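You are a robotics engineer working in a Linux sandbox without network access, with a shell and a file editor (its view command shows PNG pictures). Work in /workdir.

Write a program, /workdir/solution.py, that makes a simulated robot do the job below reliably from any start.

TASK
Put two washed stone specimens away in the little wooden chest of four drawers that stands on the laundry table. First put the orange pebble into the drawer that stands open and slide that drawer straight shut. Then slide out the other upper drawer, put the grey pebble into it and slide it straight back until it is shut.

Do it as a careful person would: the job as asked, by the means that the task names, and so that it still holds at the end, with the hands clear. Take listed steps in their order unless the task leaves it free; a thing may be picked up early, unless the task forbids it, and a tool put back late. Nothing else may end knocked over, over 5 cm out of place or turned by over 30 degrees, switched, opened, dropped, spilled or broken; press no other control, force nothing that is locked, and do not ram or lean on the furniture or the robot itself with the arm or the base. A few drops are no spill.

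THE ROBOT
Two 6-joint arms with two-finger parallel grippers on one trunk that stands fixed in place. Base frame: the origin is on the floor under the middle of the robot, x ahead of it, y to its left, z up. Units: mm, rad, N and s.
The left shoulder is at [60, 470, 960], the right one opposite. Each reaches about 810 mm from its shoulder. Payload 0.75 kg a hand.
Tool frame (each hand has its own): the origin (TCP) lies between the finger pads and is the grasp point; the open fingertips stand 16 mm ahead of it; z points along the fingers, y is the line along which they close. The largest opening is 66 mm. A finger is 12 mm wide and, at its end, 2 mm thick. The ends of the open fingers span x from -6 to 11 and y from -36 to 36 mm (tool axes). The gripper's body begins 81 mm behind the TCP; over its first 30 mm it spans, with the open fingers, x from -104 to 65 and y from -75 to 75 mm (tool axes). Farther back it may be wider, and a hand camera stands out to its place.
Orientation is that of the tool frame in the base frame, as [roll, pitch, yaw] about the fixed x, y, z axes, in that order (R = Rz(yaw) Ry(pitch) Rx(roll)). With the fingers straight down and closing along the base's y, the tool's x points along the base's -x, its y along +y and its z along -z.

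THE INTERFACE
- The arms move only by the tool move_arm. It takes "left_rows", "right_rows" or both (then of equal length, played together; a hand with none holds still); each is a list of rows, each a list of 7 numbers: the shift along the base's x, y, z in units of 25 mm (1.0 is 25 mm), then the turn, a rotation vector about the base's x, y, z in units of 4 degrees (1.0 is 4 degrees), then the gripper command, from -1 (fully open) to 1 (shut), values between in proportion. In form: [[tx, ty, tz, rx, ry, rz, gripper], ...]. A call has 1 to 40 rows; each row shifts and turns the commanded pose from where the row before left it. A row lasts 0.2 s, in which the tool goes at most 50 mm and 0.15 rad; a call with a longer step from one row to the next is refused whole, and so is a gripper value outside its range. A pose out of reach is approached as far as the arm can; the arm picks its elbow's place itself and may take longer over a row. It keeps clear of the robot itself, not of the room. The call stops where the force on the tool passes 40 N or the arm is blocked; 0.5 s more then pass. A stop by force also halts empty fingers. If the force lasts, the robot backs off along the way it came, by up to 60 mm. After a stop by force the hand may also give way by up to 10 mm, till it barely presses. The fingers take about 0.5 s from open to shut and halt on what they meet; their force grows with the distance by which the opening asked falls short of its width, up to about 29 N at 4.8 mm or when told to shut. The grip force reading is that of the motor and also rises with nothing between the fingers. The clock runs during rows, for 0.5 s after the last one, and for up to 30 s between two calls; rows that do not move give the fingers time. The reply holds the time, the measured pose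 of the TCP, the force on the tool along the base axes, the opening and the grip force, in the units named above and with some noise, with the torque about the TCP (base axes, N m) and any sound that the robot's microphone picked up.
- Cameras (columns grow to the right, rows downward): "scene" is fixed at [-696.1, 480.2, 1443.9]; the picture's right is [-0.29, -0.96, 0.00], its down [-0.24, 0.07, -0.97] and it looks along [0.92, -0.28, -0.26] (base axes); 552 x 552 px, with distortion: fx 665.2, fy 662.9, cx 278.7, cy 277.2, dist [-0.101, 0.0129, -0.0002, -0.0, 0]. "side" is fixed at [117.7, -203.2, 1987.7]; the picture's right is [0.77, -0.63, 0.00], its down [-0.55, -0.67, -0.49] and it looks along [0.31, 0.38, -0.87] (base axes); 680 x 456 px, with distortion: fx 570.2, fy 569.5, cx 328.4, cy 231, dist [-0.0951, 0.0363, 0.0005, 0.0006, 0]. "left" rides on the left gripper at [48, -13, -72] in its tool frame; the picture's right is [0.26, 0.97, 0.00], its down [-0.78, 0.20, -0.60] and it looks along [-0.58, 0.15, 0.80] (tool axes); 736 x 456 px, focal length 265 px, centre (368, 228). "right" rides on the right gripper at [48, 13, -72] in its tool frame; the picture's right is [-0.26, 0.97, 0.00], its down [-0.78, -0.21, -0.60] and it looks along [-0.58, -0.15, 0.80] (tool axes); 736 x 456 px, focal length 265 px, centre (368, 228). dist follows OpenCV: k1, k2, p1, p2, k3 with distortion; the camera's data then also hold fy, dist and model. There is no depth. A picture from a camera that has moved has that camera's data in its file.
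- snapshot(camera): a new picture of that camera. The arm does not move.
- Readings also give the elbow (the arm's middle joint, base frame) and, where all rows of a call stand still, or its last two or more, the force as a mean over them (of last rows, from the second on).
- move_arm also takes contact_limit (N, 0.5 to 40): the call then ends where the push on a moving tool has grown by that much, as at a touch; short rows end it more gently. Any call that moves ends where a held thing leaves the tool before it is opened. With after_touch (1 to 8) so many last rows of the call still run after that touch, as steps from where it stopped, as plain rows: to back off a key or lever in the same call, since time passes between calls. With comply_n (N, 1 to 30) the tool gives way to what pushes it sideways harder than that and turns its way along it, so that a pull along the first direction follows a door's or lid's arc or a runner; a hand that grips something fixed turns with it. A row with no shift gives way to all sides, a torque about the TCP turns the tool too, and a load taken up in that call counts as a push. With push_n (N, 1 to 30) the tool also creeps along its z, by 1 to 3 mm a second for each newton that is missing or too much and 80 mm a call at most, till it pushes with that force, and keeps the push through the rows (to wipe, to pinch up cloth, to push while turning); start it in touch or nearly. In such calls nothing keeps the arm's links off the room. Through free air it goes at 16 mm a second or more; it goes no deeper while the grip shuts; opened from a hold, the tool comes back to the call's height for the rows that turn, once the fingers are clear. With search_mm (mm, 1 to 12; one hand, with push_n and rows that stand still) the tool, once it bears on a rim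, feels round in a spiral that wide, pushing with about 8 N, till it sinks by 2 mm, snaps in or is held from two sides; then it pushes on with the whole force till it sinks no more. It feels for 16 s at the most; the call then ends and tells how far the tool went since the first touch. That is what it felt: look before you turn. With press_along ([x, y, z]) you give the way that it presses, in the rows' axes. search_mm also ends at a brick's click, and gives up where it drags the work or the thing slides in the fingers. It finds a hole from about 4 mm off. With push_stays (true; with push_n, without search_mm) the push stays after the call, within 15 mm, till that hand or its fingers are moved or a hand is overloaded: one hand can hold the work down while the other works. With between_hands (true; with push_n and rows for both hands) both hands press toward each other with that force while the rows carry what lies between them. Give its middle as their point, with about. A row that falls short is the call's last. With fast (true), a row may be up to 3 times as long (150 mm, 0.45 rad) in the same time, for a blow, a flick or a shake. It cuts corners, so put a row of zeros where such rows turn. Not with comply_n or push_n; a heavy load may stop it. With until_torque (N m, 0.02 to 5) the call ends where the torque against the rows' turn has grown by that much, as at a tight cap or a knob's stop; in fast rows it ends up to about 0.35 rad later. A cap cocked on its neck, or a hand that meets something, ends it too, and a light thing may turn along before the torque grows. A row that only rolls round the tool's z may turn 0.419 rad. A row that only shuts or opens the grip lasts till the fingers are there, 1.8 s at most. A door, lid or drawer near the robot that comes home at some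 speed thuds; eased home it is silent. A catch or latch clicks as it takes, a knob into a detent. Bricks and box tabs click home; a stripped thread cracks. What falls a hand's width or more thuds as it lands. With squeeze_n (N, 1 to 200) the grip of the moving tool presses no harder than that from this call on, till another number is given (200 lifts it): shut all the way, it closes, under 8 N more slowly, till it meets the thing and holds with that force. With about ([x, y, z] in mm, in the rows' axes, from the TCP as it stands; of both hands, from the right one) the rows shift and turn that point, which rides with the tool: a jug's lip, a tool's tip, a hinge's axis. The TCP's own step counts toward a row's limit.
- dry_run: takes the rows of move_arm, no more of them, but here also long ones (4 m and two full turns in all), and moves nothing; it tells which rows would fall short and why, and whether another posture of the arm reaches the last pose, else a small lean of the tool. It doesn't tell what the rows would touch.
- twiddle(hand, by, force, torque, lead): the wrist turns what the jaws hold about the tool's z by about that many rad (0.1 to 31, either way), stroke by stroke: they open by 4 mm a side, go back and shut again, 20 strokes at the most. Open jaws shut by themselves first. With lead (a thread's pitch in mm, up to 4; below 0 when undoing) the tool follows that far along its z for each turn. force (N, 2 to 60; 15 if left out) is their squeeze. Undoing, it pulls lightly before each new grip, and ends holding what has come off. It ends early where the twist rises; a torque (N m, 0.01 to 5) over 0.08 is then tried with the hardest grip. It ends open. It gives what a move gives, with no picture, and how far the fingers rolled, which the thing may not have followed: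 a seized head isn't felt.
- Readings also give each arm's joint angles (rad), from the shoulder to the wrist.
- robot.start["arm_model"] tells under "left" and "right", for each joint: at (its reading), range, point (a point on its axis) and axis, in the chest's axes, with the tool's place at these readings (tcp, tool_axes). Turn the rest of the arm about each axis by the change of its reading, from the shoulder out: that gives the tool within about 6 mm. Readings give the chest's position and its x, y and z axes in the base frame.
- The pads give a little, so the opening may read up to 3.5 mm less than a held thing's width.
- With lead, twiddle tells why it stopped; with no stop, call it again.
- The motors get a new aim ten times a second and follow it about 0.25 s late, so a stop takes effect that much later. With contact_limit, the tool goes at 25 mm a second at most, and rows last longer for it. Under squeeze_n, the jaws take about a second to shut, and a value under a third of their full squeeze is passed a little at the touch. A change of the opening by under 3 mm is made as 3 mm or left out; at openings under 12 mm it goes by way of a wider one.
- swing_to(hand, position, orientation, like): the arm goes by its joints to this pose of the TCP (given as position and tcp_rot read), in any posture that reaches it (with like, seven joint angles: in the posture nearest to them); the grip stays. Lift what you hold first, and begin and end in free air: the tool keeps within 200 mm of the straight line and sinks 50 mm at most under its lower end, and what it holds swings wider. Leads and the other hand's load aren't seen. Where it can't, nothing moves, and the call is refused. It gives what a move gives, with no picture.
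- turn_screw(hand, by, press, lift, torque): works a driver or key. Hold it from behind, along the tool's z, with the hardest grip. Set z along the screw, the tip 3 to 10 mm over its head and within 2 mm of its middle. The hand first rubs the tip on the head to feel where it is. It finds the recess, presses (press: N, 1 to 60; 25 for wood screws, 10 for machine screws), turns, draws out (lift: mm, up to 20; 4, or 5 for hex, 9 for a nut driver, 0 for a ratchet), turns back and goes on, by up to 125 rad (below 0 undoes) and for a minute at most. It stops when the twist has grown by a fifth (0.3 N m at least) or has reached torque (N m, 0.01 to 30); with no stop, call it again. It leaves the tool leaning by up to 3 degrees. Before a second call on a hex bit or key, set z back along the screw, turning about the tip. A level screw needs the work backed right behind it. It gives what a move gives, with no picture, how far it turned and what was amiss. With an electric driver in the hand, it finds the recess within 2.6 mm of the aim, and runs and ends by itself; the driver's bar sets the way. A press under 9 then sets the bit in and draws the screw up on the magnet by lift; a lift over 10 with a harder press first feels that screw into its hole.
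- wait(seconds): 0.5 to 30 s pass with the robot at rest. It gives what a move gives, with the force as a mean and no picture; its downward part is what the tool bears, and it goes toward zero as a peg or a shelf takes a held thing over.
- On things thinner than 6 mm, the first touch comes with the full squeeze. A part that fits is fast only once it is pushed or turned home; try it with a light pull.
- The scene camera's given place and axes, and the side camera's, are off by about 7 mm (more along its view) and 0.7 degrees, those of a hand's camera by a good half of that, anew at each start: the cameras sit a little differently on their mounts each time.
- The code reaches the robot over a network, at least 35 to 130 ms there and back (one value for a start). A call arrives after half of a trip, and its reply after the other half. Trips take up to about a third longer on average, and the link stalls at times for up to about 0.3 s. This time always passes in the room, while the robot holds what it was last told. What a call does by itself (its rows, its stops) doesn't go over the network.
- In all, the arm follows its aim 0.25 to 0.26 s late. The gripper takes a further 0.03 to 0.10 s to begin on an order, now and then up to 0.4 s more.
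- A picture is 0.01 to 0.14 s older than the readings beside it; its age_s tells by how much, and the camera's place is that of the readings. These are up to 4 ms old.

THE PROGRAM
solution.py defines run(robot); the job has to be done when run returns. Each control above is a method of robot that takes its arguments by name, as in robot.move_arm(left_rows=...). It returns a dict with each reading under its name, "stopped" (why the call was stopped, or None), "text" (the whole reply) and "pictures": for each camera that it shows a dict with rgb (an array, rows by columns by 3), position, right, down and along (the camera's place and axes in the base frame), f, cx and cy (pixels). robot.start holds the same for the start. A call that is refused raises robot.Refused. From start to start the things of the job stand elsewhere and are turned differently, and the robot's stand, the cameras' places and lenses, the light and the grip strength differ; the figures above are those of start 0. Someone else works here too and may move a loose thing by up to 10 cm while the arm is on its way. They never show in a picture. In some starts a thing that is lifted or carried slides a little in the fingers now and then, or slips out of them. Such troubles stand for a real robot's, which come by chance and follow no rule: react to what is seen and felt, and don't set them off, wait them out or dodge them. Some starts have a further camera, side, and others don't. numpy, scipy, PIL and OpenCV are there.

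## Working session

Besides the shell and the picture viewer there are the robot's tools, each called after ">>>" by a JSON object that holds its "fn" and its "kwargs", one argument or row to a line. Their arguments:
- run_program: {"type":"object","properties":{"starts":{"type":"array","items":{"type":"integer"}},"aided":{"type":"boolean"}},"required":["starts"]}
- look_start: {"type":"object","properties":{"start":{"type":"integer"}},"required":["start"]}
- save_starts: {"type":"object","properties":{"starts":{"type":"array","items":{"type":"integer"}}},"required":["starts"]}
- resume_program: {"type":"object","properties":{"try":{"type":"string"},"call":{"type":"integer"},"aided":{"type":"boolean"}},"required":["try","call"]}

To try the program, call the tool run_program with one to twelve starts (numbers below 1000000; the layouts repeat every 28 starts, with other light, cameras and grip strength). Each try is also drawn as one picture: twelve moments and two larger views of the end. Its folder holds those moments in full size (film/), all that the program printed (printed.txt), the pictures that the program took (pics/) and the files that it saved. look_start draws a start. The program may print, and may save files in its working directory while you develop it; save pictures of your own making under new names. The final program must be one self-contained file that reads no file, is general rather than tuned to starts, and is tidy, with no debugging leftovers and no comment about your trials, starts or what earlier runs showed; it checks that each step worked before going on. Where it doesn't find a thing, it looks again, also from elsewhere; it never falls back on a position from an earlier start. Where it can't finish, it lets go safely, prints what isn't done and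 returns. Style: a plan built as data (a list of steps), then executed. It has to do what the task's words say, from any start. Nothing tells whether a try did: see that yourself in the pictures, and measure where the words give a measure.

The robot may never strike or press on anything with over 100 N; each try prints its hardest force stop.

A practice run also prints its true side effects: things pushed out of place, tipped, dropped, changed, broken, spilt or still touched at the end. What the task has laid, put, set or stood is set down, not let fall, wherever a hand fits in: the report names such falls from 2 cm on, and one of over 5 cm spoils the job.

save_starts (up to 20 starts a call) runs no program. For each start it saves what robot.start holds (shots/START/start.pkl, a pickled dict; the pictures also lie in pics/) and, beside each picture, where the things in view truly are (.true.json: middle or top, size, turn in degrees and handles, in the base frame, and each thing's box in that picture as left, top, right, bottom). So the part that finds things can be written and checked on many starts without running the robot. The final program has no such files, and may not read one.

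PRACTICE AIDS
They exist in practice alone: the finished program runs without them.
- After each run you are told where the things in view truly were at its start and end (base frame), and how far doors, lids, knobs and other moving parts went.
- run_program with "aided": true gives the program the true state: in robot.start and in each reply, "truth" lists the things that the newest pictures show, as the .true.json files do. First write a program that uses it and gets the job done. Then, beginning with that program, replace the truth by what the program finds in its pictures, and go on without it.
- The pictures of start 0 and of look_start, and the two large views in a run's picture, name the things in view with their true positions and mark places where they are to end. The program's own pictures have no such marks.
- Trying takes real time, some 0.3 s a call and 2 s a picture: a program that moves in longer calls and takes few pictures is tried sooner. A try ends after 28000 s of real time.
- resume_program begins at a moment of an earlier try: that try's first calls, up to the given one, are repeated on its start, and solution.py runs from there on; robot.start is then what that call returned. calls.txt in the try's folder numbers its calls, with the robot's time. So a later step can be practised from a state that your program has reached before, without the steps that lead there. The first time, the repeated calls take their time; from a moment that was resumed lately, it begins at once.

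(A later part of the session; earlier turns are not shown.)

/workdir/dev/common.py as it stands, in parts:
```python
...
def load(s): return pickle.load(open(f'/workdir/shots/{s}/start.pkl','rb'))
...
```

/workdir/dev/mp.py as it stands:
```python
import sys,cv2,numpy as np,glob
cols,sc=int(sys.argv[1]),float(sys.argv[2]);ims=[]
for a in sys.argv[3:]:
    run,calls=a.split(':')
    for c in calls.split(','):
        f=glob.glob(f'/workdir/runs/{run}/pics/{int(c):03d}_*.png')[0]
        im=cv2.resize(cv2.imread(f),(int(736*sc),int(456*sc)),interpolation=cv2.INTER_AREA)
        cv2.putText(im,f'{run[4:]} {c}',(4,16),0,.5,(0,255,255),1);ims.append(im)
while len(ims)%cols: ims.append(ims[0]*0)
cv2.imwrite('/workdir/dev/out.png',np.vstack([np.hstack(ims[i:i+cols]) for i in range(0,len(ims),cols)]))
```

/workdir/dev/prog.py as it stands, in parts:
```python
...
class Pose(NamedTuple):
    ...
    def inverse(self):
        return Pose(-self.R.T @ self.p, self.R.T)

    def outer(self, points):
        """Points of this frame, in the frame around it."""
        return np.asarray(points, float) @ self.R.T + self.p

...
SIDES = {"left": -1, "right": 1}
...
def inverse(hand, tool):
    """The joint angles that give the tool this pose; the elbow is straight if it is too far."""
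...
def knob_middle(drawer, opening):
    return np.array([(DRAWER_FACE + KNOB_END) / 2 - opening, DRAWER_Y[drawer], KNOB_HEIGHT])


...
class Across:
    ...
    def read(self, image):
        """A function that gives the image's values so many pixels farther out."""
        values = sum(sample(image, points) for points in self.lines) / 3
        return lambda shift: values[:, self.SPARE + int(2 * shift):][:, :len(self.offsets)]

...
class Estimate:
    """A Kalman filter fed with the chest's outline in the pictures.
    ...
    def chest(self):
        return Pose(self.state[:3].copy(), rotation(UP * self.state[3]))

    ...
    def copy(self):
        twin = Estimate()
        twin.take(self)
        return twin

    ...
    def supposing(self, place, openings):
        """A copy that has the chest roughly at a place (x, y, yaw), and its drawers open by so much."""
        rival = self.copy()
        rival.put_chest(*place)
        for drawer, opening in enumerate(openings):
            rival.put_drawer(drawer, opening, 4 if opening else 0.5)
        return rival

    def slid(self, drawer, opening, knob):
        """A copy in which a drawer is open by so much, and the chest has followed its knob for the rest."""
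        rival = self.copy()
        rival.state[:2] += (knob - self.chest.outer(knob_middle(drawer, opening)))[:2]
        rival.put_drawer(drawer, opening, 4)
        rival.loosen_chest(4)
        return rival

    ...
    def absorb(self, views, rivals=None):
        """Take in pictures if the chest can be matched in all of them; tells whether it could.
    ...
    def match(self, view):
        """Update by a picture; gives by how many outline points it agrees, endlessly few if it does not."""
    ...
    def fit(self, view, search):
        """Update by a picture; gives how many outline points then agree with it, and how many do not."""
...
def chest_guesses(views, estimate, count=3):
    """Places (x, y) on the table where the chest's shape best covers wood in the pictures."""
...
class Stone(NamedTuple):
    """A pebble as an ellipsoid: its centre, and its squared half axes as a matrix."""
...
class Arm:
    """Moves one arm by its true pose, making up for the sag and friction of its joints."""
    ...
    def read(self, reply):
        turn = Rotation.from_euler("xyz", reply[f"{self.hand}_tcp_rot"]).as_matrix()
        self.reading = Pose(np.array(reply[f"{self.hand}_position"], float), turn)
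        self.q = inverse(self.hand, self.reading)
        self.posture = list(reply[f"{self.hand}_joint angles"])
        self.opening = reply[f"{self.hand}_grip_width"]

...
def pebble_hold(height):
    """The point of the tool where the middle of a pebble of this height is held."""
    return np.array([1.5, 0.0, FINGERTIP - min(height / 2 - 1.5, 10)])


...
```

View /workdir/dev/out.png

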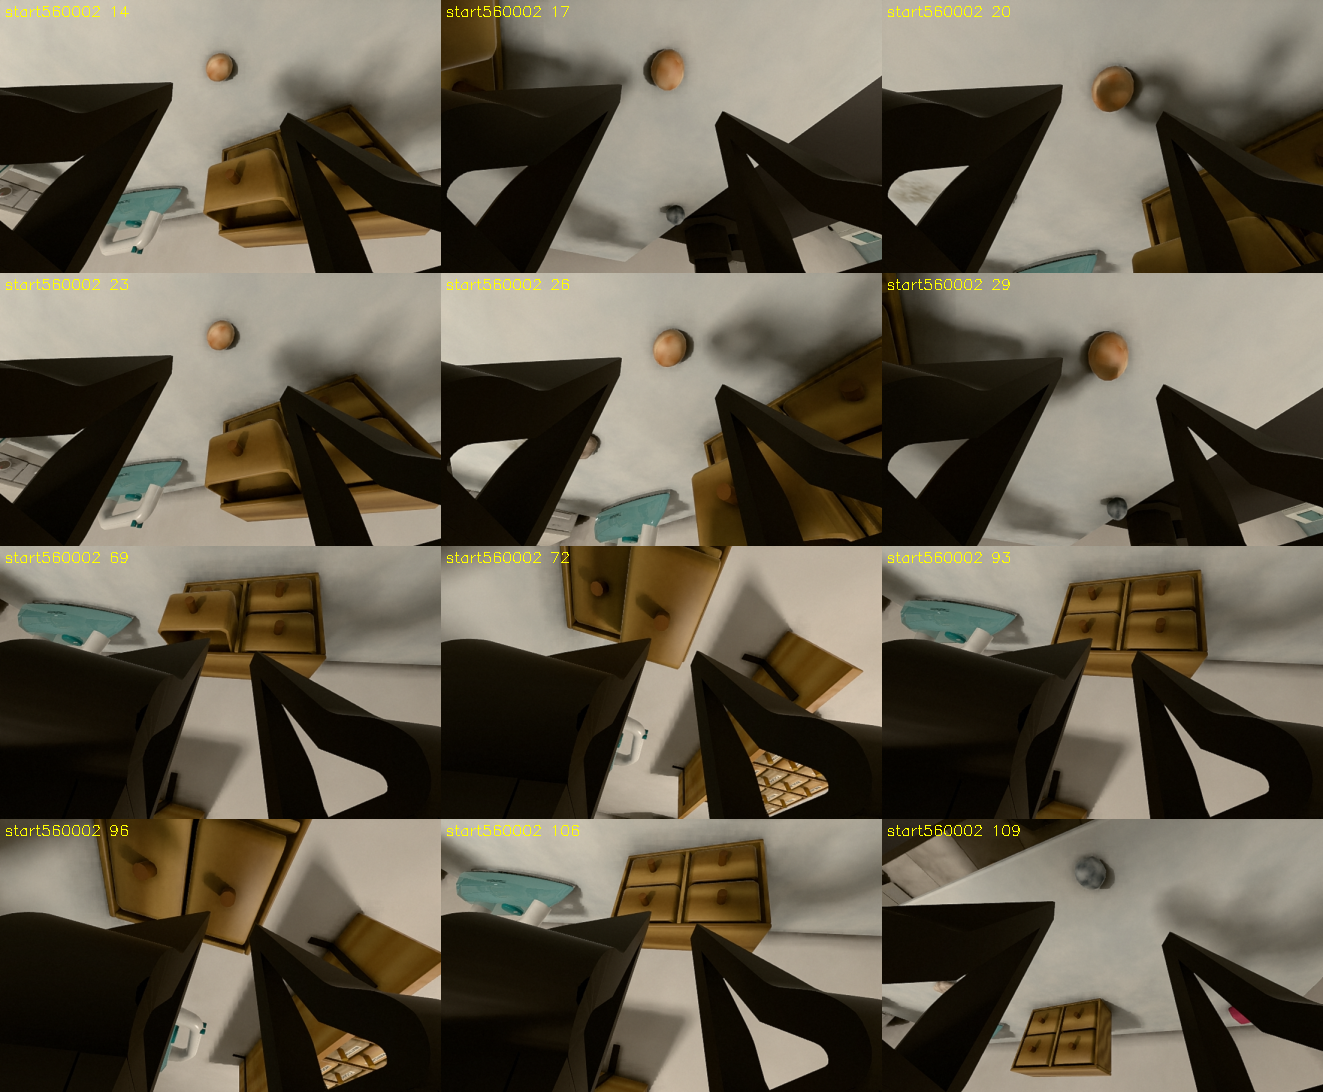

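>>> {"fn": "run_program", "kwargs": {
  "starts": [560002,883,1340,9344],
  "aided": true
}}

```text
start 560002: the program ran to its end; ended at 362 s after 170 calls; force stops 0; side effects: none; picture: runs/019_start560002/film.png
truly, at the start (base frame, mm): agate pebble middle [428.0, 90.0, 910.0], turned 108.0 degrees; upper right drawer of the little chest top [553.0, 66.0, 980.0], turned -90.0 degrees; little chest upper right drawer middle [552.0, 66.0, 1001.0], slid to 55.0 (shut 0.0, open 55.0); little chest upper left drawer middle [607.0, 173.0, 1001.0], slid to 0.0 (shut 0.0, open 55.0); granite pebble middle [282.0, 307.0, 915.0], turned 39.0 degrees; spray bottle middle [350.0, -440.0, 1035.0], turned -90.0 degrees; fuse box cover middle [330.0, 634.0, 1357.0], turned to -0.0 degrees (shut 0.0, open 100.0); mussel shell middle [421.0, -128.0, 910.0], turned -90.0 degrees; iron middle [650.0, -300.0, 976.0], turned -90.0 degrees; little chest middle [613.0, 120.0, 975.0], turned -90.0 degrees
truly, at the end (base frame, mm): agate pebble middle [626.0, 54.0, 990.0], turned 169.0 degrees; upper right drawer of the little chest top [616.0, 62.0, 980.0], turned -88.0 degrees; little chest upper right drawer middle [616.0, 62.0, 1001.0], slid to 0.0 (shut 0.0, open 55.0); little chest upper left drawer middle [612.0, 169.0, 1001.0], slid to 0.1 (shut 0.0, open 55.0); granite pebble middle [611.0, 166.0, 994.0], turned -8.0 degrees; spray bottle trigger middle [350.0, -403.0, 1125.0], turned to -0.0 degrees (shut 0.0, open 20.0); spray bottle middle [350.0, -440.0, 1035.0], turned -90.0 degrees; fuse box cover middle [330.0, 634.0, 1357.0], turned to -0.0 degrees (shut 0.0, open 100.0); fuse box main breaker middle [214.0, 650.0, 1381.0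], turned to 28.0 degrees (shut -28.0, open 28.0)
truly, parts that move: little chest upper right drawer slides from 0 (shut) to 55 (open) mm: 55 at the start, -0 to 55 on the way, 0 at the end; little chest upper left drawer slides from 0 (shut) to 55 (open) mm: 0 at the start, 0 to 54.4 on the way, 0.1 at the end; fuse box cover turns from 0 (shut) to 100 (open) degrees: -0 at the start, -0 to -0 on the way, -0 at the end; little chest lower left drawer slides from 0 (shut) to 55 (open) mm: 0 at the start, 0 to 0 on the way, 0 at the end; little chest lower right drawer slides from 0 (shut) to 55 (open) mm: 0 at the start, 0 to 0 on the way, 0 at the end; iron heat dial turns from 0 (shut) to 270 (open) degrees: 0 at the start, 0 to 0 on the way, 0 at the end; fuse box main breaker turns from -28 (shut) to 28 (open) degrees: 28 at the start, 28 to 28 on the way, 28 at the end; buttons drawer slides from 0 (shut) to 122 (open) mm: 0 at the start, 0 to 0 on the way, 0 at the end
Done: both pebbles are in their drawers, and the drawers are shut.
real 1151 s

start 883: the program ran to its end; ended at 458 s after 216 calls; force stops 0; side effects: none; picture: runs/019_start883/film.png
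truly, at the start (base frame, mm): agate pebble middle [475.0, -195.0, 910.0], turned -14.0 degrees; upper right drawer of the little chest top [553.0, 16.0, 980.0], turned -90.0 degrees; little chest upper right drawer middle [552.0, 16.0, 1001.0], slid to 55.0 (shut 0.0, open 55.0); little chest upper left drawer middle [607.0, 123.0, 1001.0], slid to 0.0 (shut 0.0, open 55.0); granite pebble middle [336.0, -23.0, 915.0], turned -22.0 degrees; upper left drawer of the little chest top [608.0, 123.0, 980.0], turned -90.0 degrees; spray bottle trigger middle [350.0, -453.0, 1125.0], turned to -0.0 degrees (shut 0.0, open 20.0); spray bottle middle [350.0, -490.0, 1035.0], turned -90.0 degrees; fuse box cover middle [330.0, 584.0, 1357.0], turned to -0.0 degrees (shut 0.0, open 100.0); fuse box sockets breaker middle [258.0, 605.0, 1379.0], turned to 28.0 degrees (shut -28.0, open 28.0); fuse box lights breaker middle [240.0, 605.0, 1379.0], turned to 28.0 degrees (shut -28.0, open 28.0); fuse box main breaker middle [214.0, 600.0, 1381.0], turned to 28.0 degrees (shut -28.0, open 28.0); mussel shell middle [489.0, -319.0, 910.0], turned -90.0 degrees; iron heat dial middle [650.0, -365.0, 979.0], turned to 0.0 degrees (shut 0.0, open 270.0); iron middle [650.0, -350.0, 976.0], turned -90.0 degrees
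truly, at the end (base frame, mm): agate pebble middle [618.0, 34.0, 989.0], turned -100.0 degrees; little chest upper right drawer middle [620.0, 10.0, 1001.0], slid to 0.1 (shut 0.0, open 55.0); little chest upper left drawer middle [613.0, 117.0, 1001.0], slid to 0.0 (shut 0.0, open 55.0); granite pebble middle [629.0, 107.0, 994.0], turned 18.0 degrees; upper left drawer of the little chest top [614.0, 117.0, 980.0], turned -86.0 degrees; spray bottle trigger middle [350.0, -453.0, 1125.0], turned to -0.0 degrees (shut 0.0, open 20.0); fuse box cover middle [330.0, 584.0, 1357.0], turned to -0.0 degrees (shut 0.0, open 100.0); fuse box sockets breaker middle [258.0, 605.0, 1379.0], turned to 28.0 degrees (shut -28.0, open 28.0); fuse box lights breaker middle [240.0, 605.0, 1379.0], turned to 28.0 degrees (shut -28.0, open 28.0); spray bottle middle [350.0, -490.0, 1035.0], turned -90.0 degrees; mussel shell middle [489.0, -319.0, 910.0], turned -90.0 degrees
truly, parts that move: little chest upper right drawer slides from 0 (shut) to 55 (open) mm: 55 at the start, 0.1 to 55 on the way, 0.1 at the end; little chest upper left drawer slides from 0 (shut) to 55 (open) mm: 0 at the start, 0 to 54.8 on the way, 0 at the end; spray bottle trigger turns from 0 (shut) to 20 (open) degrees: -0 at the start, -0 to -0 on the way, -0 at the end; fuse box cover turns from 0 (shut) to 100 (open) degrees: -0 at the start, -0 to -0 on the way, -0 at the end; fuse box sockets breaker turns from -28 (shut) to 28 (open) degrees: 28 at the start, 28 to 28 on the way, 28 at the end; fuse box lights breaker turns from -28 (shut) to 28 (open) degrees: 28 at the start, 28 to 28 on the way, 28 at the end; fuse box main breaker turns from -28 (shut) to 28 (open) degrees: 28 at the start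, 28 to 28 on the way, 28 at the end; iron heat dial turns from 0 (shut) to 270 (open) degrees: 0 at the start, 0 to 0 on the way, 0 at the end
  STOP call 31 stopped in row 7 (right hand): the held thing left the tool; the commanded pose is now the measured one
put the orange pebble into the open drawer: the right hand lost its load
Done: both pebbles are in their drawers, and the drawers are shut.
real 1490 s

start 1340: the program ran to its end; ended at 358 s after 169 calls; force stops 0; side effects: none; picture: runs/019_start1340/film.png
truly, at the start (base frame, mm): agate pebble middle [506.0, 114.0, 910.0], turned -26.0 degrees; upper right drawer of the little chest top [553.0, 116.0, 980.0], turned -90.0 degrees; little chest upper right drawer middle [552.0, 116.0, 1001.0], slid to 55.0 (shut 0.0, open 55.0); little chest upper left drawer middle [607.0, 223.0, 1001.0], slid to 0.0 (shut 0.0, open 55.0); granite pebble middle [316.0, 309.0, 915.0], turned -91.0 degrees; upper left drawer of the little chest top [608.0, 223.0, 980.0], turned -90.0 degrees; spray bottle trigger middle [350.0, -353.0, 1125.0], turned to -0.0 degrees (shut 0.0, open 20.0); spray bottle middle [350.0, -390.0, 1035.0], turned -90.0 degrees; fuse box cover middle [330.0, 684.0, 1357.0], turned to -0.0 degrees (shut 0.0, open 100.0); little chest middle [613.0, 170.0, 975.0], turned -90.0 degrees; little chest lower left drawer middle [607.0, 223.0, 933.0], slid to 0.0 (shut 0.0, open 55.0); iron heat dial middle [650.0, -265.0, 979.0], turned to 0.0 degrees (shut 0.0, open 270.0)
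truly, at the end (base frame, mm): agate pebble middle [602.0, 107.0, 990.0], turned -33.0 degrees; upper right drawer of the little chest top [612.0, 114.0, 980.0], turned -89.0 degrees; little chest upper right drawer middle [612.0, 114.0, 1001.0], slid to 0.0 (shut 0.0, open 55.0); little chest upper left drawer middle [610.0, 221.0, 1001.0], slid to 0.0 (shut 0.0, open 55.0); granite pebble middle [608.0, 224.0, 994.0], turned -34.0 degrees; upper left drawer of the little chest top [611.0, 221.0, 980.0], turned -89.0 degrees; spray bottle trigger middle [350.0, -353.0, 1125.0], turned to -0.0 degrees (shut 0.0, open 20.0); spray bottle middle [350.0, -390.0, 1035.0], turned -90.0 degrees; fuse box cover middle [330.0, 684.0, 1357.0], turned to -0.0 degrees (shut 0.0, open 100.0)
truly, parts that move: little chest upper right drawer slides from 0 (shut) to 55 (open) mm: 55 at the start, -0 to 55 on the way, 0 at the end; little chest upper left drawer slides from 0 (shut) to 55 (open) mm: 0 at the start, 0 to 55 on the way, 0 at the end; spray bottle trigger turns from 0 (shut) to 20 (open) degrees: -0 at the start, -0 to -0 on the way, -0 at the end; fuse box cover turns from 0 (shut) to 100 (open) degrees: -0 at the start, -0 to -0 on the way, -0 at the end; little chest lower left drawer slides from 0 (shut) to 55 (open) mm: 0 at the start, 0 to 0 on the way, 0 at the end; iron heat dial turns from 0 (shut) to 270 (open) degrees: 0 at the start, 0 to 0 on the way, 0 at the end; little chest lower right drawer slides from 0 (shut) to 55 (open) mm: 0 at the start, 0 to 0 on the way, 0 at the end; laundry table left drawer slides from 0 (shut) to 270 (open) mm: 0 at the start, 0 to 0 on the way, 0 at the end
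Done: both pebbles are in their drawers, and the drawers are shut.
real 1174 s

start 9344: the program ran to its end; ended at 374 s after 180 calls; force stops 0; side effects: none; picture: runs/019_start9344/film.png
truly, at the start (base frame, mm): agate pebble middle [327.0, -164.0, 910.0], turned 65.0 degrees; upper right drawer of the little chest top [553.0, 16.0, 980.0], turned -90.0 degrees; little chest upper right drawer middle [552.0, 16.0, 1001.0], slid to 55.0 (shut 0.0, open 55.0); little chest upper left drawer middle [607.0, 123.0, 1001.0], slid to 0.0 (shut 0.0, open 55.0); granite pebble middle [488.0, 226.0, 915.0], turned -163.0 degrees; spray bottle trigger middle [350.0, -453.0, 1125.0], turned to -0.0 degrees (shut 0.0, open 20.0); spray bottle middle [350.0, -490.0, 1035.0], turned -90.0 degrees; fuse box cover middle [330.0, 584.0, 1357.0], turned to -0.0 degrees (shut 0.0, open 100.0); fuse box main breaker middle [214.0, 600.0, 1381.0], turned to 28.0 degrees (shut -28.0, open 28.0); iron heat dial middle [650.0, -365.0, 979.0], turned to 0.0 degrees (shut 0.0, open 270.0); mussel shell middle [441.0, -178.0, 910.0], turned -90.0 degrees; laundry table left drawer middle [416.0, 282.0, 798.0], slid to 0.0 (shut 0.0, open 270.0); iron middle [650.0, -350.0, 976.0], turned -90.0 degrees
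truly, at the end (base frame, mm): agate pebble middle [604.0, -11.0, 990.0], turned 140.0 degrees; upper right drawer of the little chest top [608.0, 15.0, 980.0], turned -90.0 degrees; little chest upper right drawer middle [608.0, 15.0, 1001.0], slid to 0.0 (shut 0.0, open 55.0); little chest upper left drawer middle [608.0, 122.0, 1001.0], slid to -0.0 (shut 0.0, open 55.0); granite pebble middle [626.0, 113.0, 994.0], turned 113.0 degrees; spray bottle trigger middle [350.0, -453.0, 1125.0], turned to -0.0 degrees (shut 0.0, open 20.0); fuse box cover middle [330.0, 584.0, 1357.0], turned to -0.0 degrees (shut 0.0, open 100.0); fuse box main breaker middle [214.0, 600.0, 1381.0], turned to 28.0 degrees (shut -28.0, open 28.0); spray bottle middle [350.0, -490.0, 1035.0], turned -90.0 degrees; mussel shell middle [441.0, -178.0, 910.0], turned -90.0 degrees
truly, parts that move: little chest upper right drawer slides from 0 (shut) to 55 (open) mm: 55 at the start, -0 to 55 on the way, 0 at the end; little chest upper left drawer slides from 0 (shut) to 55 (open) mm: 0 at the start, 0 to 54.1 on the way, -0 at the end; spray bottle trigger turns from 0 (shut) to 20 (open) degrees: -0 at the start, -0 to -0 on the way, -0 at the end; fuse box cover turns from 0 (shut) to 100 (open) degrees: -0 at the start, -0 to -0 on the way, -0 at the end; fuse box main breaker turns from -28 (shut) to 28 (open) degrees: 28 at the start, 28 to 28 on the way, 28 at the end; iron heat dial turns from 0 (shut) to 270 (open) degrees: 0 at the start, 0 to 0 on the way, 0 at the end; laundry table left drawer slides from 0 (shut) to 270 (open) mm: 0 at the start, 0 to 0 on the way, 0 at the end; little chest lower left drawer slides from 0 (shut) to 55 (open) mm: 0 at the start, 0 to 0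 on the way, 0 at the end
Done: both pebbles are in their drawers, and the drawers are shut.
real 1205 s
```

```bash
cd /workdir; python3 dev/mp.py 3 0.6 018_start1340:141,146,148,150,157,159,166,169,179,183,195,198; awk 'NR>=118 && NR<=165' runs/018_start1340/calls.txt | tr '\n' ';'
```

```text
118 251.9 s snapshot;119 253.7 s move_arm;120 253.8 s snapshot;121 256.2 s move_arm;122 257.4 s move_arm;123 258.9 s move_arm;124 261.9 s move_arm;125 265.5 s move_arm;126 265.6 s snapshot;127 269.0 s move_arm;128 269.1 s snapshot;129 270.8 s move_arm;130 271.9 s move_arm;131 273.1 s move_arm;132 274.3 s move_arm;133 275.4 s swing_to;134 278.4 s move_arm;135 278.5 s snapshot;136 281.9 s move_arm;137 282.0 s snapshot;138 283.9 s move_arm;139 284.8 s move_arm;140 286.0 s move_arm;141 287.2 s move_arm;142 291.8 s move_arm;143 293.3 s move_arm;144 297.7 s move_arm;145 306.1 s move_arm;146 306.2 s snapshot;147 315.0 s move_arm;148 316.4 s move_arm;149 316.4 s snapshot;150 319.5 s move_arm;151 320.9 s move_arm;152 322.0 s move_arm;153 323.2 s move_arm;154 324.4 s move_arm;155 325.9 s move_arm;156 326.9 s move_arm;157 328.5 s move_arm;158 330.8 s move_arm;159 336.2 s move_arm;160 336.3 s snapshot;161 338.3 s swing_to;162 343.9 s move_arm;163 343.9 s snapshot;164 347.0 s move_arm;165 348.2 s move_arm;
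```

View /workdir/dev/out.png

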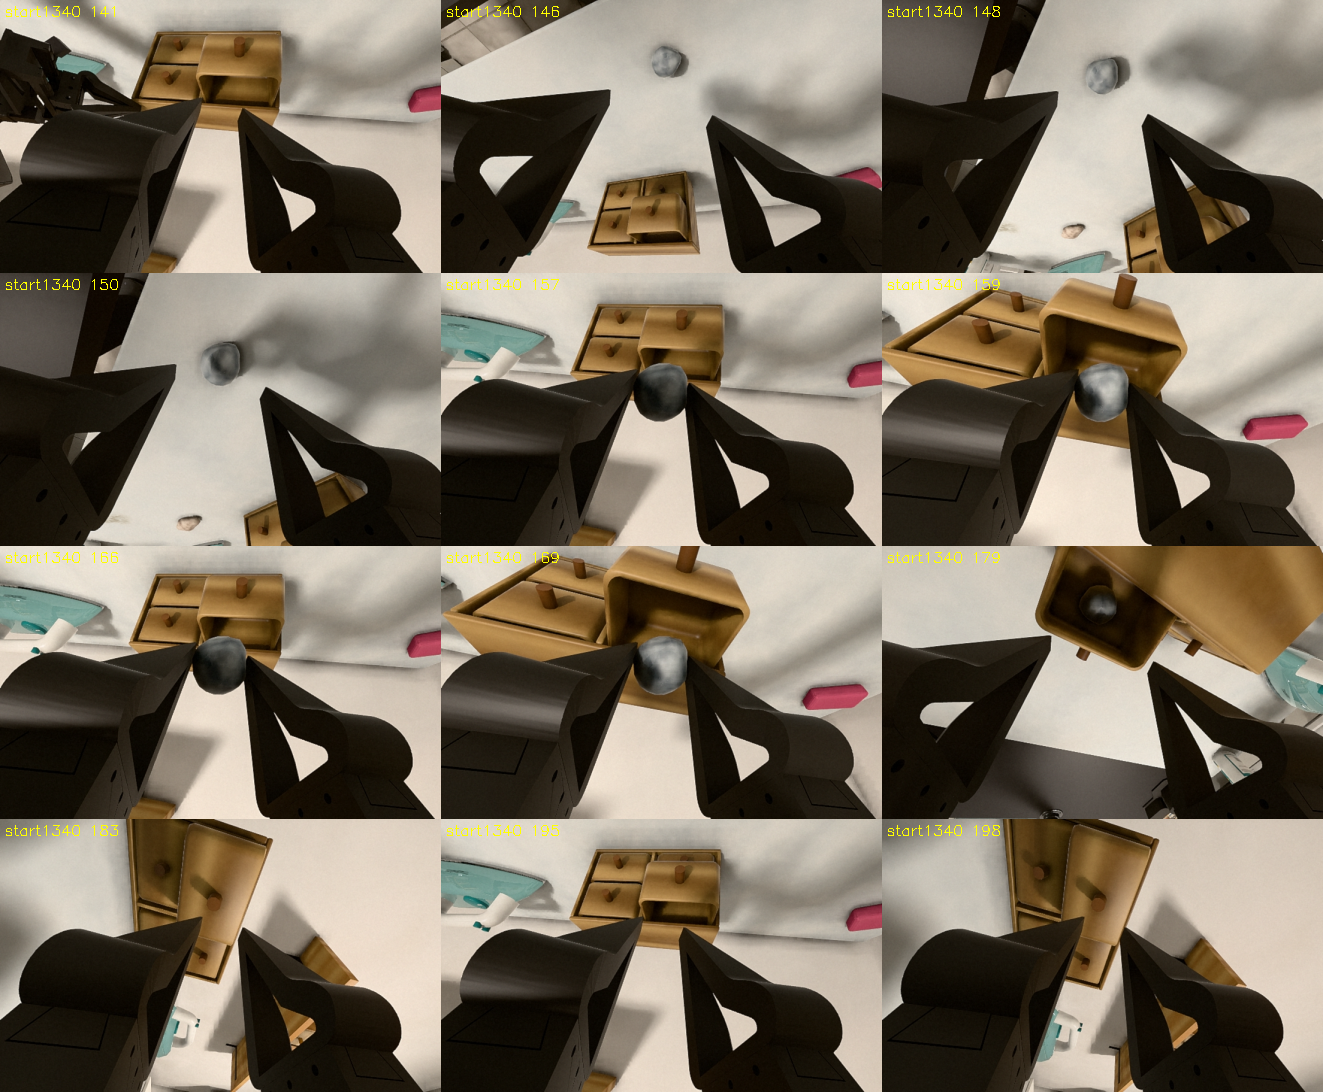

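```bash
cd /workdir/dev && cat ../runs/018_start1340/pics/159_left.json | head -c 900; echo; python3 - <<'E'
import json,numpy as np,pickle
from prog import *
np.set_printoptions(suppress=True,precision=3,linewidth=200)
def cam(run,n):
    j=json.load(open(f'/workdir/runs/{run}/pics/{n:03d}_left.json'))
    return Pose(np.array(j['position']),Rotation.from_matrix(np.c_[j['right'],j['down'],j['along']]).as_matrix())
st,L=pickle.load(open('/workdir/runs/019_start1340/log.pkl','rb'))
class R: start=st
a=Arm(R,'left',Estimate())
for n in (141,146,148,150,157,159,166,169,179,183,195,198,213,216,231):
    t=cam('018_start1340',n)@a.nominal_mount.inverse();print(n,t.p.round(1),inverse('left',t))
E
grep -n "descent\|lower_into\|follow" ../runs/019_start1340/trace.txt | sed -n '/lower_into  left 0/,$p' | head -8 | cut -c1-200
```

```text
{"position": [477.2, 213.3, 1133.0], "right": [-0.1591, 0.9846, -0.0726], "down": [0.6047, 0.1553, 0.7812], "along": [0.7805, 0.0804, -0.62], "f": 264.8, "cx": 368.0, "cy": 228.0, "age_s": 0.038}
141 [ 464.7  221.5 1125.4] [ 0.623  0.034  1.424 -0.192  1.125  0.281]
146 [ 305.8  310.8 1043.6] [ 0.576 -0.306  1.953 -0.002  1.36  -0.058]
148 [ 317.4  305.4 1003.9] [ 0.573 -0.155  1.934 -0.007  1.367 -0.651]
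150 [316.5 305.8 965.8] [ 0.574 -0.12   2.029 -0.007  1.242 -0.651]
157 [ 466.2  219.8 1125.2] [ 0.625  0.044  1.411 -0.193  1.133  0.294]
159 [ 544.4  220.5 1076.3] [ 0.514  0.55   0.736 -0.106  1.608  0.408]
166 [ 469.2  218.4 1128.1] [ 0.626  0.057  1.385 -0.199  1.147  0.293]
169 [ 547.7  219.4 1082.4] [ 0.514  0.572  0.677 -0.108  1.635  0.405]
179 [ 516.3  221.8 1079.4] [ 0.504  0.444  0.895 -0.014  1.578 -2.427]
183 [ 448.   215.  1025.8] [ 0.936  0.135  2.187 -1.959  1.06   0.771]
195 [ 466.3  222.  1126.7] [ 0.623  0.04   1.411 -0.197  1.135  0.288]
198 [ 461.4  215.  1024.3] [ 0.903  0.158  2.157 -1.98   1.032  0.767]
213 [ 466.7  219.9 1123.4] [ 0.627  0.048  1.411 -0.202  1.135  0.301]
216 [ 475.4  214.5 1023.7] [ 0.874  0.186  2.117 -1.991  1.011  0.769]
231 [ 465.5  220.9 1125. ] [ 0.625  0.04   1.416 -0.196  1.132  0.297]
117:[121   250s]  > lower_into  left 0
120:[123   254s]   - descent left fall 12
123:[125   257s]   - descent left fall 12
124:[128   264s]   - follow left touch lag [-1.4 -0.6 -0.1  0.1  0.2 -0.1] w 33.1 F [-25.0, 12.7, -9.3] q2 0.70
126:[130   270s]  < lower_into  left 0 => None chest [577.  172.6 900.8] yaw 1.3 o [54.5 -0.5]
136:[142   300s]    - follow left touch lag [ -0.7   0.4 -15.2   0.5   2.1   0. ] w 10.3 F [-1.6, 0.3, 14.1] q2 2.07
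137:[143   302s]    - follow left touch lag [ -1.6   0.5 -15.3   0.6   2.1   0. ] w 10.3 F [-11.6, 7.7, 10.2] q2 2.05
138:[144   303s]    - follow left touch lag [ -1.2   0.5 -15.2   0.6   2.1   0. ] w 10.3 F [-12.0, 7.1, 10.3] q2 2.03
```

```bash
cd /workdir/dev && cat > t34.py <<'E'
import json,numpy as np,pickle,glob,cv2,sys
from prog import *
np.set_printoptions(suppress=True,precision=1,linewidth=200)
def pic(run,n,cam=None):
    f=glob.glob(f'/workdir/runs/{run}/pics/{n:03d}_{cam or "*"}.json')[0]
    j=json.load(open(f));j['rgb']=cv2.imread(f[:-4]+'png')[...,::-1].copy();return j
def setup(run,log):
    st,L=pickle.load(open(f'/workdir/runs/{log}/log.pkl','rb'))
    class R: start=st
    E=Estimate();A={h:Arm(R,h,E) for h in SIDES}
    for h in SIDES: A[h].view(pic(run,0,h))
    return E,A
def view(A,run,n,w,load=None,h='left'):
    a=A[h];a.opening=w;a.load=load;return a.view(pic(run,n))
def show(E,*t): print(*t,E.state[:3],'yaw %.1f'%np.degrees(E.yaw),E.openings,'err',np.degrees(E.state[6:12]),E.state[12:15],'sd o',np.sqrt(np.diag(E.covariance)[4:6]))
if __name__=='__main__':
    run='018_start1340';E,A=setup(run,'019_start1340')
    V=[view(A,run,n,65.9) for n in (6,8,11)]
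    print(E.absorb(V,[E.supposing((*g,0),(0,55)) for g in chest_guesses(V,E,2)]));show(E)
    O=Stone(pebble_hold(20),np.diag([17,17,10.])**2);G=Stone(pebble_hold(28),np.diag([16,16,14.])**2)
    def meas(n,d):
        v=view(A,run,n,26);ch=E.copy()
        r=[ch.slid(d,o,ch.chest.outer(knob_middle(d,o))) for o in np.linspace(0,55,12)]
        show(E,n,'meas',E.absorb([v],r))
    def chk(n,w,l=None):
        v=view(A,run,n,w,l);t=E.copy();c=[E.copy().fit(v,s) for s in (False,True)];show(E,n,c,E.absorb([v]))
    chk(31,32,O);chk(33,32,O);chk(46,65.9);chk(50,26);meas(65,1);chk(68,26);meas(85,1);chk(106,26);meas(120,0);chk(122,26);meas(141,0)
    chk(157,33,G);chk(159,33,G);chk(166,33,G);chk(169,33,G);chk(179,65.9);chk(183,26);meas(195,0);chk(198,26)
E
python3 t34.py | sed 's/np.int64//g;s/np.float64//g' | cut -c1-230
```

```text
True
[571.  167.1 901. ] yaw -0.5 [-0.3 55. ] err [ 0.  -0.4  0.1  0.5 -0.6  2.4] [-0.  0. -1.] sd o [0.4 0.4]
31 [((199), (1.6)), ((199), (1.6))] True [571.3 167.3 901. ] yaw -0.5 [-0.4 54.9] err [ 0.  -0.4  0.1  0.4 -0.6  2.4] [-0.  0. -1.] sd o [0.4 0.4]
33 [((227), (17.800000000000004)), ((227), (17.800000000000004))] True [571.3 167.9 900.9] yaw -0.5 [-0.4 54.9] err [ 0.  -0.3  0.1  0.4 -0.5  2.6] [-0.   0.  -0.9] sd o [0.2 0.3]
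46 [((146), (17.700000000000003)), ((146), (17.700000000000003))] True [571.2 167.6 900.8] yaw -0.4 [-0.4 54.9] err [ 0.  -0.3  0.   0.3 -0.5  2.7] [-0.   0.  -0.8] sd o [0.2 0.3]
50 [((117), (4.8)), ((117), (4.8))] True [570.9 167.4 900.5] yaw -0.3 [-0.4 54.8] err [ 0.1 -0.3  0.2  0.3 -0.7  2.7] [-0.   0.  -0.5] sd o [0.2 0.3]
65 meas True [571.  167.1 900.5] yaw -0.4 [-0.4 39.6] err [ 0.1 -0.3  0.2  0.3 -0.7  2.7] [-0.   0.  -0.5] sd o [0.2 0.5]
68 [((134), (6.599999999999999)), ((133), (6.599999999999999))] True [570.4 167.2 900.5] yaw -0.3 [-0.4 39.6] err [ 0.1 -0.3  0.2  0.3 -0.7  2.8] [-0.   0.  -0.5] sd o [0.2 0.5]
85 meas True [572.3 165.6 900.6] yaw 0.3 [-0.4 -0.4] err [ 0.1 -0.3  0.2  0.3 -0.7  2.8] [-0.   0.  -0.6] sd o [0.2 0.8]
106 [((203), (6.999999999999999)), ((203), (6.999999999999999))] True [571.7 165.2 900.6] yaw 0.6 [-0.4 -0.5] err [ 0.1 -0.3  0.3  0.3 -0.7  2.8] [-0.   0.  -0.6] sd o [0.2 0.5]
120 meas True [572.8 165.6 900.6] yaw 0.2 [13.3 -0.5] err [ 0.1 -0.4  0.3  0.3 -0.7  2.8] [-0.   0.  -0.6] sd o [0.8 0.4]
122 [((201), (3.2999999999999994)), ((201), (3.2999999999999994))] True [572.  165.6 900.7] yaw 0.4 [13.4 -0.5] err [ 0.1 -0.4  0.3  0.3 -0.7  2.8] [-0.   0.  -0.7] sd o [0.7 0.4]
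141 meas True [572.3 166.  900.7] yaw 0.2 [53.9 -0.5] err [ 0.1 -0.4  0.3  0.3 -0.7  2.8] [-0.   0.  -0.7] sd o [0.6 0.3]
157 [((179), (3.0)), ((179), (3.0))] True [572.2 165.9 900.7] yaw 0.2 [53.9 -0.5] err [ 0.1 -0.4  0.3  0.3 -0.7  2.8] [-0.   0.  -0.7] sd o [0.5 0.3]
159 [((254), (34.0)), ((253), (34.3))] True [572.3 165.9 900.6] yaw 0.1 [53.6 -0.6] err [ 0.1 -0.3  0.3  0.3 -0.7  2.9] [-0.   0.  -0.6] sd o [0.3 0.2]
166 [((187), (1.0)), ((187), (1.0))] True [572.2 165.9 900.6] yaw 0.2 [53.6 -0.5] err [ 0.1 -0.4  0.3  0.3 -0.7  2.9] [-0.   0.  -0.6] sd o [0.3 0.2]
169 [((233), (35.19999999999999)), ((233), (35.19999999999999))] True [572.1 166.2 900.6] yaw 0.2 [53.5 -0.6] err [ 0.1 -0.4  0.3  0.3 -0.7  2.9] [-0.   0.  -0.6] sd o [0.2 0.2]
179 [((175), (2.8999999999999995)), ((175), (2.8999999999999995))] True [571.8 165.7 900.5] yaw 0.1 [53.5 -0.7] err [ 0.1 -0.3  0.3  0.2 -0.7  2.9] [-0.   0.  -0.5] sd o [0.2 0.2]
183 [((173), (6.899999999999999)), ((173), (6.899999999999999))] True [571.5 165.8 900.5] yaw 0.3 [53.5 -0.7] err [ 0.1 -0.4  0.3  0.2 -0.7  2.9] [-0.   0.  -0.5] sd o [0.2 0.2]
195 meas True [572.6 166.3 900.6] yaw 0.1 [40.5 -0.7] err [ 0.1 -0.4  0.3  0.2 -0.7  2.9] [-0.   0.  -0.6] sd o [0.6 0.2]
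198 [((178), (6.299999999999999)), ((178), (6.299999999999999))] True [572.  166.  900.6] yaw 0.3 [40.5 -0.6] err [ 0.1 -0.4  0.4  0.2 -0.7  2.9] [-0.   0.  -0.6] sd o [0.6 0.2]
```

```bash
cd /workdir/dev && cat > t35.py <<'E'
import pickle,glob,re,collections
C=collections.Counter();ex={}
for f in sorted(glob.glob('/workdir/runs/01[5-9]_*/log.pkl')):
    st,L=pickle.load(open(f,'rb'))
    for i,(n,k,r) in enumerate(L):
        if isinstance(r,dict) and n!='snapshot':
            for l in r['text'].split('\n'):
                key=n+' '+re.sub(r'-?\d+\.?\d*','#',l)[:150]
                C[key]+=1;ex.setdefault(key,(f[14:-8],i+1))
for k,c in C.most_common():
    if not re.search(r'(left|right)_\w+[ a-z]*: |chest |clock',k): print(c,ex[k],k)
E
python3 t35.py; grep -h "does not get\|do not hold" ../runs/01[5-9]*/printed.txt | sort | uniq -c; grep -H "free lag" ../runs/01[5-9]*/trace.txt | cut -c9-170 | head -40
```

```text
3956 ('015_start100', 4) move_arm left joints allow a turn about the tool's z of: [#, #]
289 ('015_start100', 71) move_arm right joints allow a turn about the tool's z of: [#, #]
46 ('015_start100', 61) move_arm heard: thud
1 ('015_start86', 22) move_arm stopped in row # (left hand): the held thing left the tool; the commanded pose is now the measured one
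1 ('019_start883', 31) move_arm stopped in row # (right hand): the held thing left the tool; the commanded pose is now the measured one
      1 put the grey pebble into it: the left hand does not get to where it is sent
      1 slide it shut: the fingers do not hold the knob
015_start100/trace.txt:[ 71   156s]  - follow right free lag [-0.5 -3.7  2.1  0.1 -0.  -0. ] w 65.9 F [-12.1, -17.3, -11.5] q2 0.75
015_start103/trace.txt:[ 89   180s]  - follow right free lag [ 0.1  1.1 -2.9  0.1  0.1  0.3] w 0.0 F [2.2, 3.5, 6.9] q2 0.92
015_start103/trace.txt:[123   253s]     - follow left free lag [-0.4 -3.5 -0.1 -0.6 -0.6 -0.8] w 25.9 F [-18.0, 14.0, -14.1] q2 1.01
015_start103/trace.txt:[152   322s]    - follow left free lag [ 2.7 -1.1  2.5 -0.5 -1.1  0.8] w 25.9 F [10.1, -11.4, -3.5] q2 1.92
015_start103/trace.txt:[154   326s]    - follow left free lag [ 3.6 -2.2  4.9 -0.7 -1.   0.6] w 25.9 F [-13.0, 10.8, 2.3] q2 1.79
015_start103/trace.txt:[155   327s]    - follow left free lag [ 2.8 -1.8  6.8 -0.8 -1.3  0.5] w 25.9 F [-11.9, 11.4, 2.6] q2 1.78
015_start103/trace.txt:[166   349s]     - follow left free lag [ 0.9 -0.3  1.5 -0.8 -0.8 -0.3] w 26.1 F [-15.6, 10.4, -9.3] q2 1.01
015_start103/trace.txt:[186   389s]     - follow left free lag [-0.1 -2.   1.1 -0.8 -0.5 -0.5] w 25.9 F [-18.6, 13.4, -12.7] q2 1.01
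015_start105/trace.txt:[179   377s]     - follow left free lag [ 1.5 -0.2  0.3  0.2  0.3  0.6] w 26.1 F [-15.3, 15.0, -14.1] q2 0.75
015_start86/trace.txt:[ 44    77s]   - follow left free lag [-0.9  1.3 -5.1  0.2  0.6  0.1] w 34.3 F [-2.5, 2.4, -7.3] q2 0.69
015_start86/trace.txt:[130   263s]  - follow right free lag [-0.7  3.2  0.5 -0.2  0.2  0. ] w 0.0 F [17.6, 19.5, -2.2] q2 1.10
015_start86/trace.txt:[144   295s]   - follow left free lag [ 0.4 -2.9  1.8 -0.2 -0.2  0.3] w 32.8 F [-12.6, 6.7, -6.5] q2 0.73
015_start86/trace.txt:[149   300s]   - follow left free lag [ 1.9 -0.6  2.3 -0.3 -0.1  0.1] w 32.8 F [27.6, -21.7, 12.0] q2 0.74
015_start86/trace.txt:[156   329s]    - follow left free lag [-3.9  3.8 -5.8  1.1  1.3 -0.8] w 25.9 F [-8.3, 11.9, 2.3] q2 2.00
015_start86/trace.txt:[158   332s]    - follow left free lag [-1.7  1.4 -7.2  0.8  1.2 -0.9] w 25.9 F [-12.8, 12.0, 2.4] q2 1.90
015_start86/trace.txt:[159   334s]    - follow left free lag [-1.9  3.3 -6.   0.3  0.8 -0.2] w 25.9 F [2.2, -7.2, -6.7] q2 1.90
015_start86/trace.txt:[191   398s] - follow left free lag [ 3.  -1.6  1.6 -0.   0.2  1.3] w 65.9 F [7.0, -5.7, 8.3] q2 1.42
015_start89/trace.txt:[ 76   157s]  - follow right free lag [-1.  -2.9  1.3  0.4 -0.2  0.1] w 65.9 F [-16.4, -18.6, -14.1] q2 0.79
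015_start89/trace.txt:[196   342s]   - follow left free lag [ 1.4 -0.5  1.8  0.1 -0.1 -0.1] w 65.9 F [-16.6, 20.5, -7.2] q2 0.79
015_start89/trace.txt:[232   392s]   - follow left free lag [ 1.4 -1.9  0.6 -0.2 -0.1  0. ] w 33.1 F [-0.9, 0.6, -8.8] q2 0.72
015_start91/trace.txt:[150   327s]     - follow left free lag [ 4.4  2.1  0.8 -0.  -0.6  1.4] w 26.2 F [4.5, -4.5, -3.1] q2 1.31
015_start91/trace.txt:[170   371s] - follow left free lag [ 1.9 -2.6  2.2 -0.  -0.7  0.8] w 66.1 F [4.9, -3.2, 6.3] q2 1.41
015_start92/trace.txt:[ 25    42s]   - follow left free lag [-1.1  3.3 13.3 -0.4 -1.1  0.3] w 30.0 F [-9.8, 12.6, -2.4] q2 0.69
015_start92/trace.txt:[ 47    71s]   - follow left free lag [-0.   0.1  3.9  0.2 -0.1  0.2] w 29.7 F [-19.7, 22.9, -9.2] q2 0.73
015_start92/trace.txt:[ 58    85s]   - follow left free lag [ 0.8  2.  -0.1 -0.1 -0.3 -0.1] w 29.7 F [-19.2, 22.5, -7.9] q2 0.69
015_start92/trace.txt:[ 91   128s]   - follow left free lag [-2.9  0.8  0.5 -0.3  0.  -0.3] w 29.7 F [-19.4, 23.9, -10.1] q2 0.67
015_start95/trace.txt:[ 29    60s]   - follow left free lag [ 1.7 -1.   0.5  0.2 -0.   0.2] w 66.0 F [3.0, -2.5, 8.9] q2 0.89
015_start95/trace.txt:[131   277s]   - follow left free lag [ 1.1 -0.9  1.3  0.   0.1 -0.2] w 66.0 F [21.7, -17.3, 13.3] q2 0.87
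015_start96/trace.txt:[ 30    57s]   - follow left free lag [-2.1  0.5  1.7 -0.   0.7  0.3] w 32.0 F [-4.7, 6.9, -1.3] q2 0.72
015_start97/trace.txt:[ 10    23s]   - follow left free lag [-0.8  2.8 -1.1  0.4  0.1 -0. ] w 66.0 F [2.4, -5.3, 7.4] q2 0.75
015_start97/trace.txt:[123   262s]   - follow left free lag [-1.8 -0.3 -0.5 -0.2  0.   0. ] w 39.8 F [28.4, -10.8, 11.3] q2 0.69
015_start97/trace.txt:[124   270s]   - follow left free lag [-3.1 -1.1  0.2 -0.1 -0.1  0.3] w 66.0 F [3.3, -1.6, 7.5] q2 0.85
016_start17/trace.txt:[ 25    42s]   - follow left free lag [-1.8  1.4  6.8 -0.3 -0.4 -0.4] w 30.0 F [-17.7, 21.6, -7.9] q2 0.69
016_start17/trace.txt:[ 93   187s]  - follow right free lag [-2.5 -2.6  2.4 -0.1  0.1 -0.1] w 66.1 F [-1.4, -3.7, 2.4] q2 0.72
016_start17/trace.txt:[191   393s]    - follow left free lag [-0.5 -1.1 -4.  -0.3  0.3 -0.2] w 33.1 F [-2.9, 4.6, -10.4] q2 0.89
016_start22/trace.txt:[147   300s]  - follow right free lag [-0.1 -0.1  0.4 -0.   0.3 -0.2] w 0.0 F [13.3, 14.1, -3.4] q2 1.12
016_start23/trace.txt:[ 14    25s]   - follow left free lag [ 0.2 -1.6  1.5  0.2  0.   0.1] w 58.1 F [-0.8, 1.3, 3.7] q2 0.93
016_start23/trace.txt:[ 42    67s]   - follow left free lag [ 1.6  1.3  2.4 -0.   0.2  0. ] w 34.0 F [-7.9, 9.4, -1.4] q2 0.73
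016_start23/trace.txt:[213   407s]   - follow left free lag [-1.7  1.9  1.2  0.1 -0.1 -0.1] w 32.0 F [-21.3, 18.9, -11.5] q2 0.69
016_start23/trace.txt:[215   409s]   - follow left free lag [-0.8 -2.2  1.1  0.1  0.2 -0.3] w 32.0 F [24.7, -22.3, 10.0] q2 0.73
```

```bash
cd /workdir/dev && cat > t36.py <<'E'
import pickle,glob,re,collections,sys
for f in sorted(sum((glob.glob(f'/workdir/runs/{a}_*/log.pkl') for a in sys.argv[1:]),[])):
    st,L=pickle.load(open(f,'rb'));T=open(f[:-7]+'trace.txt').read().split('\n');out=[]
    for i,(n,k,r) in enumerate(L):
        if isinstance(r,dict) and 'heard' in r['text']:
            nxt=next((l for l in T if re.match(r'\[\s*(\d+)',l) and int(re.match(r'\[\s*(\d+)',l)[1])>=i+1 and re.search('move_knob|lower_into|pick|set_down',l)),'')
            t={x['name'][19:24]:x.get('now') for x in r.get('truth',[]) if x['name'].startswith('little chest upper')}
            out.append(f"{i+1}:{re.search('heard: (.*)',r['text'])[1]}:"+' '.join(nxt[13:].split()[1:6]))
    print(f[14:-8],out)
E
python3 t36.py 015 016 017 019 | cut -c1-330
```

```text
015_start100 ['61:thud:move_knob left arr 1 -43.41']
015_start103 ['73:thud:move_knob left arr 1 -43.26', '182:thud:move_knob left arr 0 -41.64']
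015_start105 ['72:thud:move_knob left arr 1 -41.58', '175:thud:move_knob left arr 0 -41.61']
015_start108 ['83:thud:move_knob left arr 1 -44.47', '185:thud:move_knob left arr 0 -40.77']
015_start86 ['78:thud:move_knob left arr 1 -41.50', '185:thud:move_knob left arr 0 -42.37']
015_start89 ['66:thud:move_knob left arr 1 -43.25', '265:thud:move_knob left arr 0 -40.76']
015_start91 ['62:thud:move_knob left arr 1 -44.48', '164:thud:move_knob left arr 0 -41.79']
015_start92 []
015_start94 ['66:thud:move_knob left arr 1 -43.89', '169:thud:move_knob left arr 0 -43.96']
015_start95 ['62:thud:move_knob left arr 1 -42.56', '159:thud:move_knob left arr 0 -42.27']
015_start96 ['60:thud:move_knob left arr 1 -41.84', '161:thud:move_knob left arr 0 -43.09']
015_start97 ['65:thud:move_knob left arr 1 -45.16', '154:thud:move_knob left arr 0 -42.64']
016_start12 ['63:thud:move_knob left arr 1 -44.24', '179:thud:move_knob left arr 0 -44.10']
016_start16 ['74:thud:move_knob left arr 1 -44.09', '190:thud:move_knob left arr 0 -42.19']
016_start17 ['66:thud:move_knob left arr 1 -42.68']
016_start22 ['94:thud:move_knob left arr 1 -40.30', '201:thud:move_knob left arr 0 -42.86']
016_start23 ['254:thud:move_knob left arr 0 -39.96']
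016_start25 []
017_start1 ['190:thud:move_knob left arr 0 -42.42']
017_start11 ['73:thud:move_knob left arr 1 -43.37']
017_start14 ['24:thud:pick orange pebble stone[442.7 67.8', '149:thud:move_knob left arr 0 -15.00', '183:thud:move_knob left arr 0 -42.58', '308:thud:move_knob left arr 0 -43.00']
017_start26 ['59:thud:move_knob left arr 1 -43.42', '166:thud:move_knob left arr 0 -45.01']
017_start27 ['82:thud:move_knob left arr 1 -45.45', '218:thud:move_knob left arr 0 -43.55']
017_start7 ['66:thud:move_knob left arr 1 -47.26']
019_start1340 ['163:thud:move_knob left arr 0 -43.42']
019_start560002 ['60:thud:move_knob left arr 1 -47.32', '164:thud:move_knob left arr 0 -43.08']
019_start883 ['108:thud:move_knob left arr 1 -42.18', '210:thud:move_knob left arr 0 -43.03']
019_start9344 ['174:thud:move_knob left arr 0 -42.13']
```

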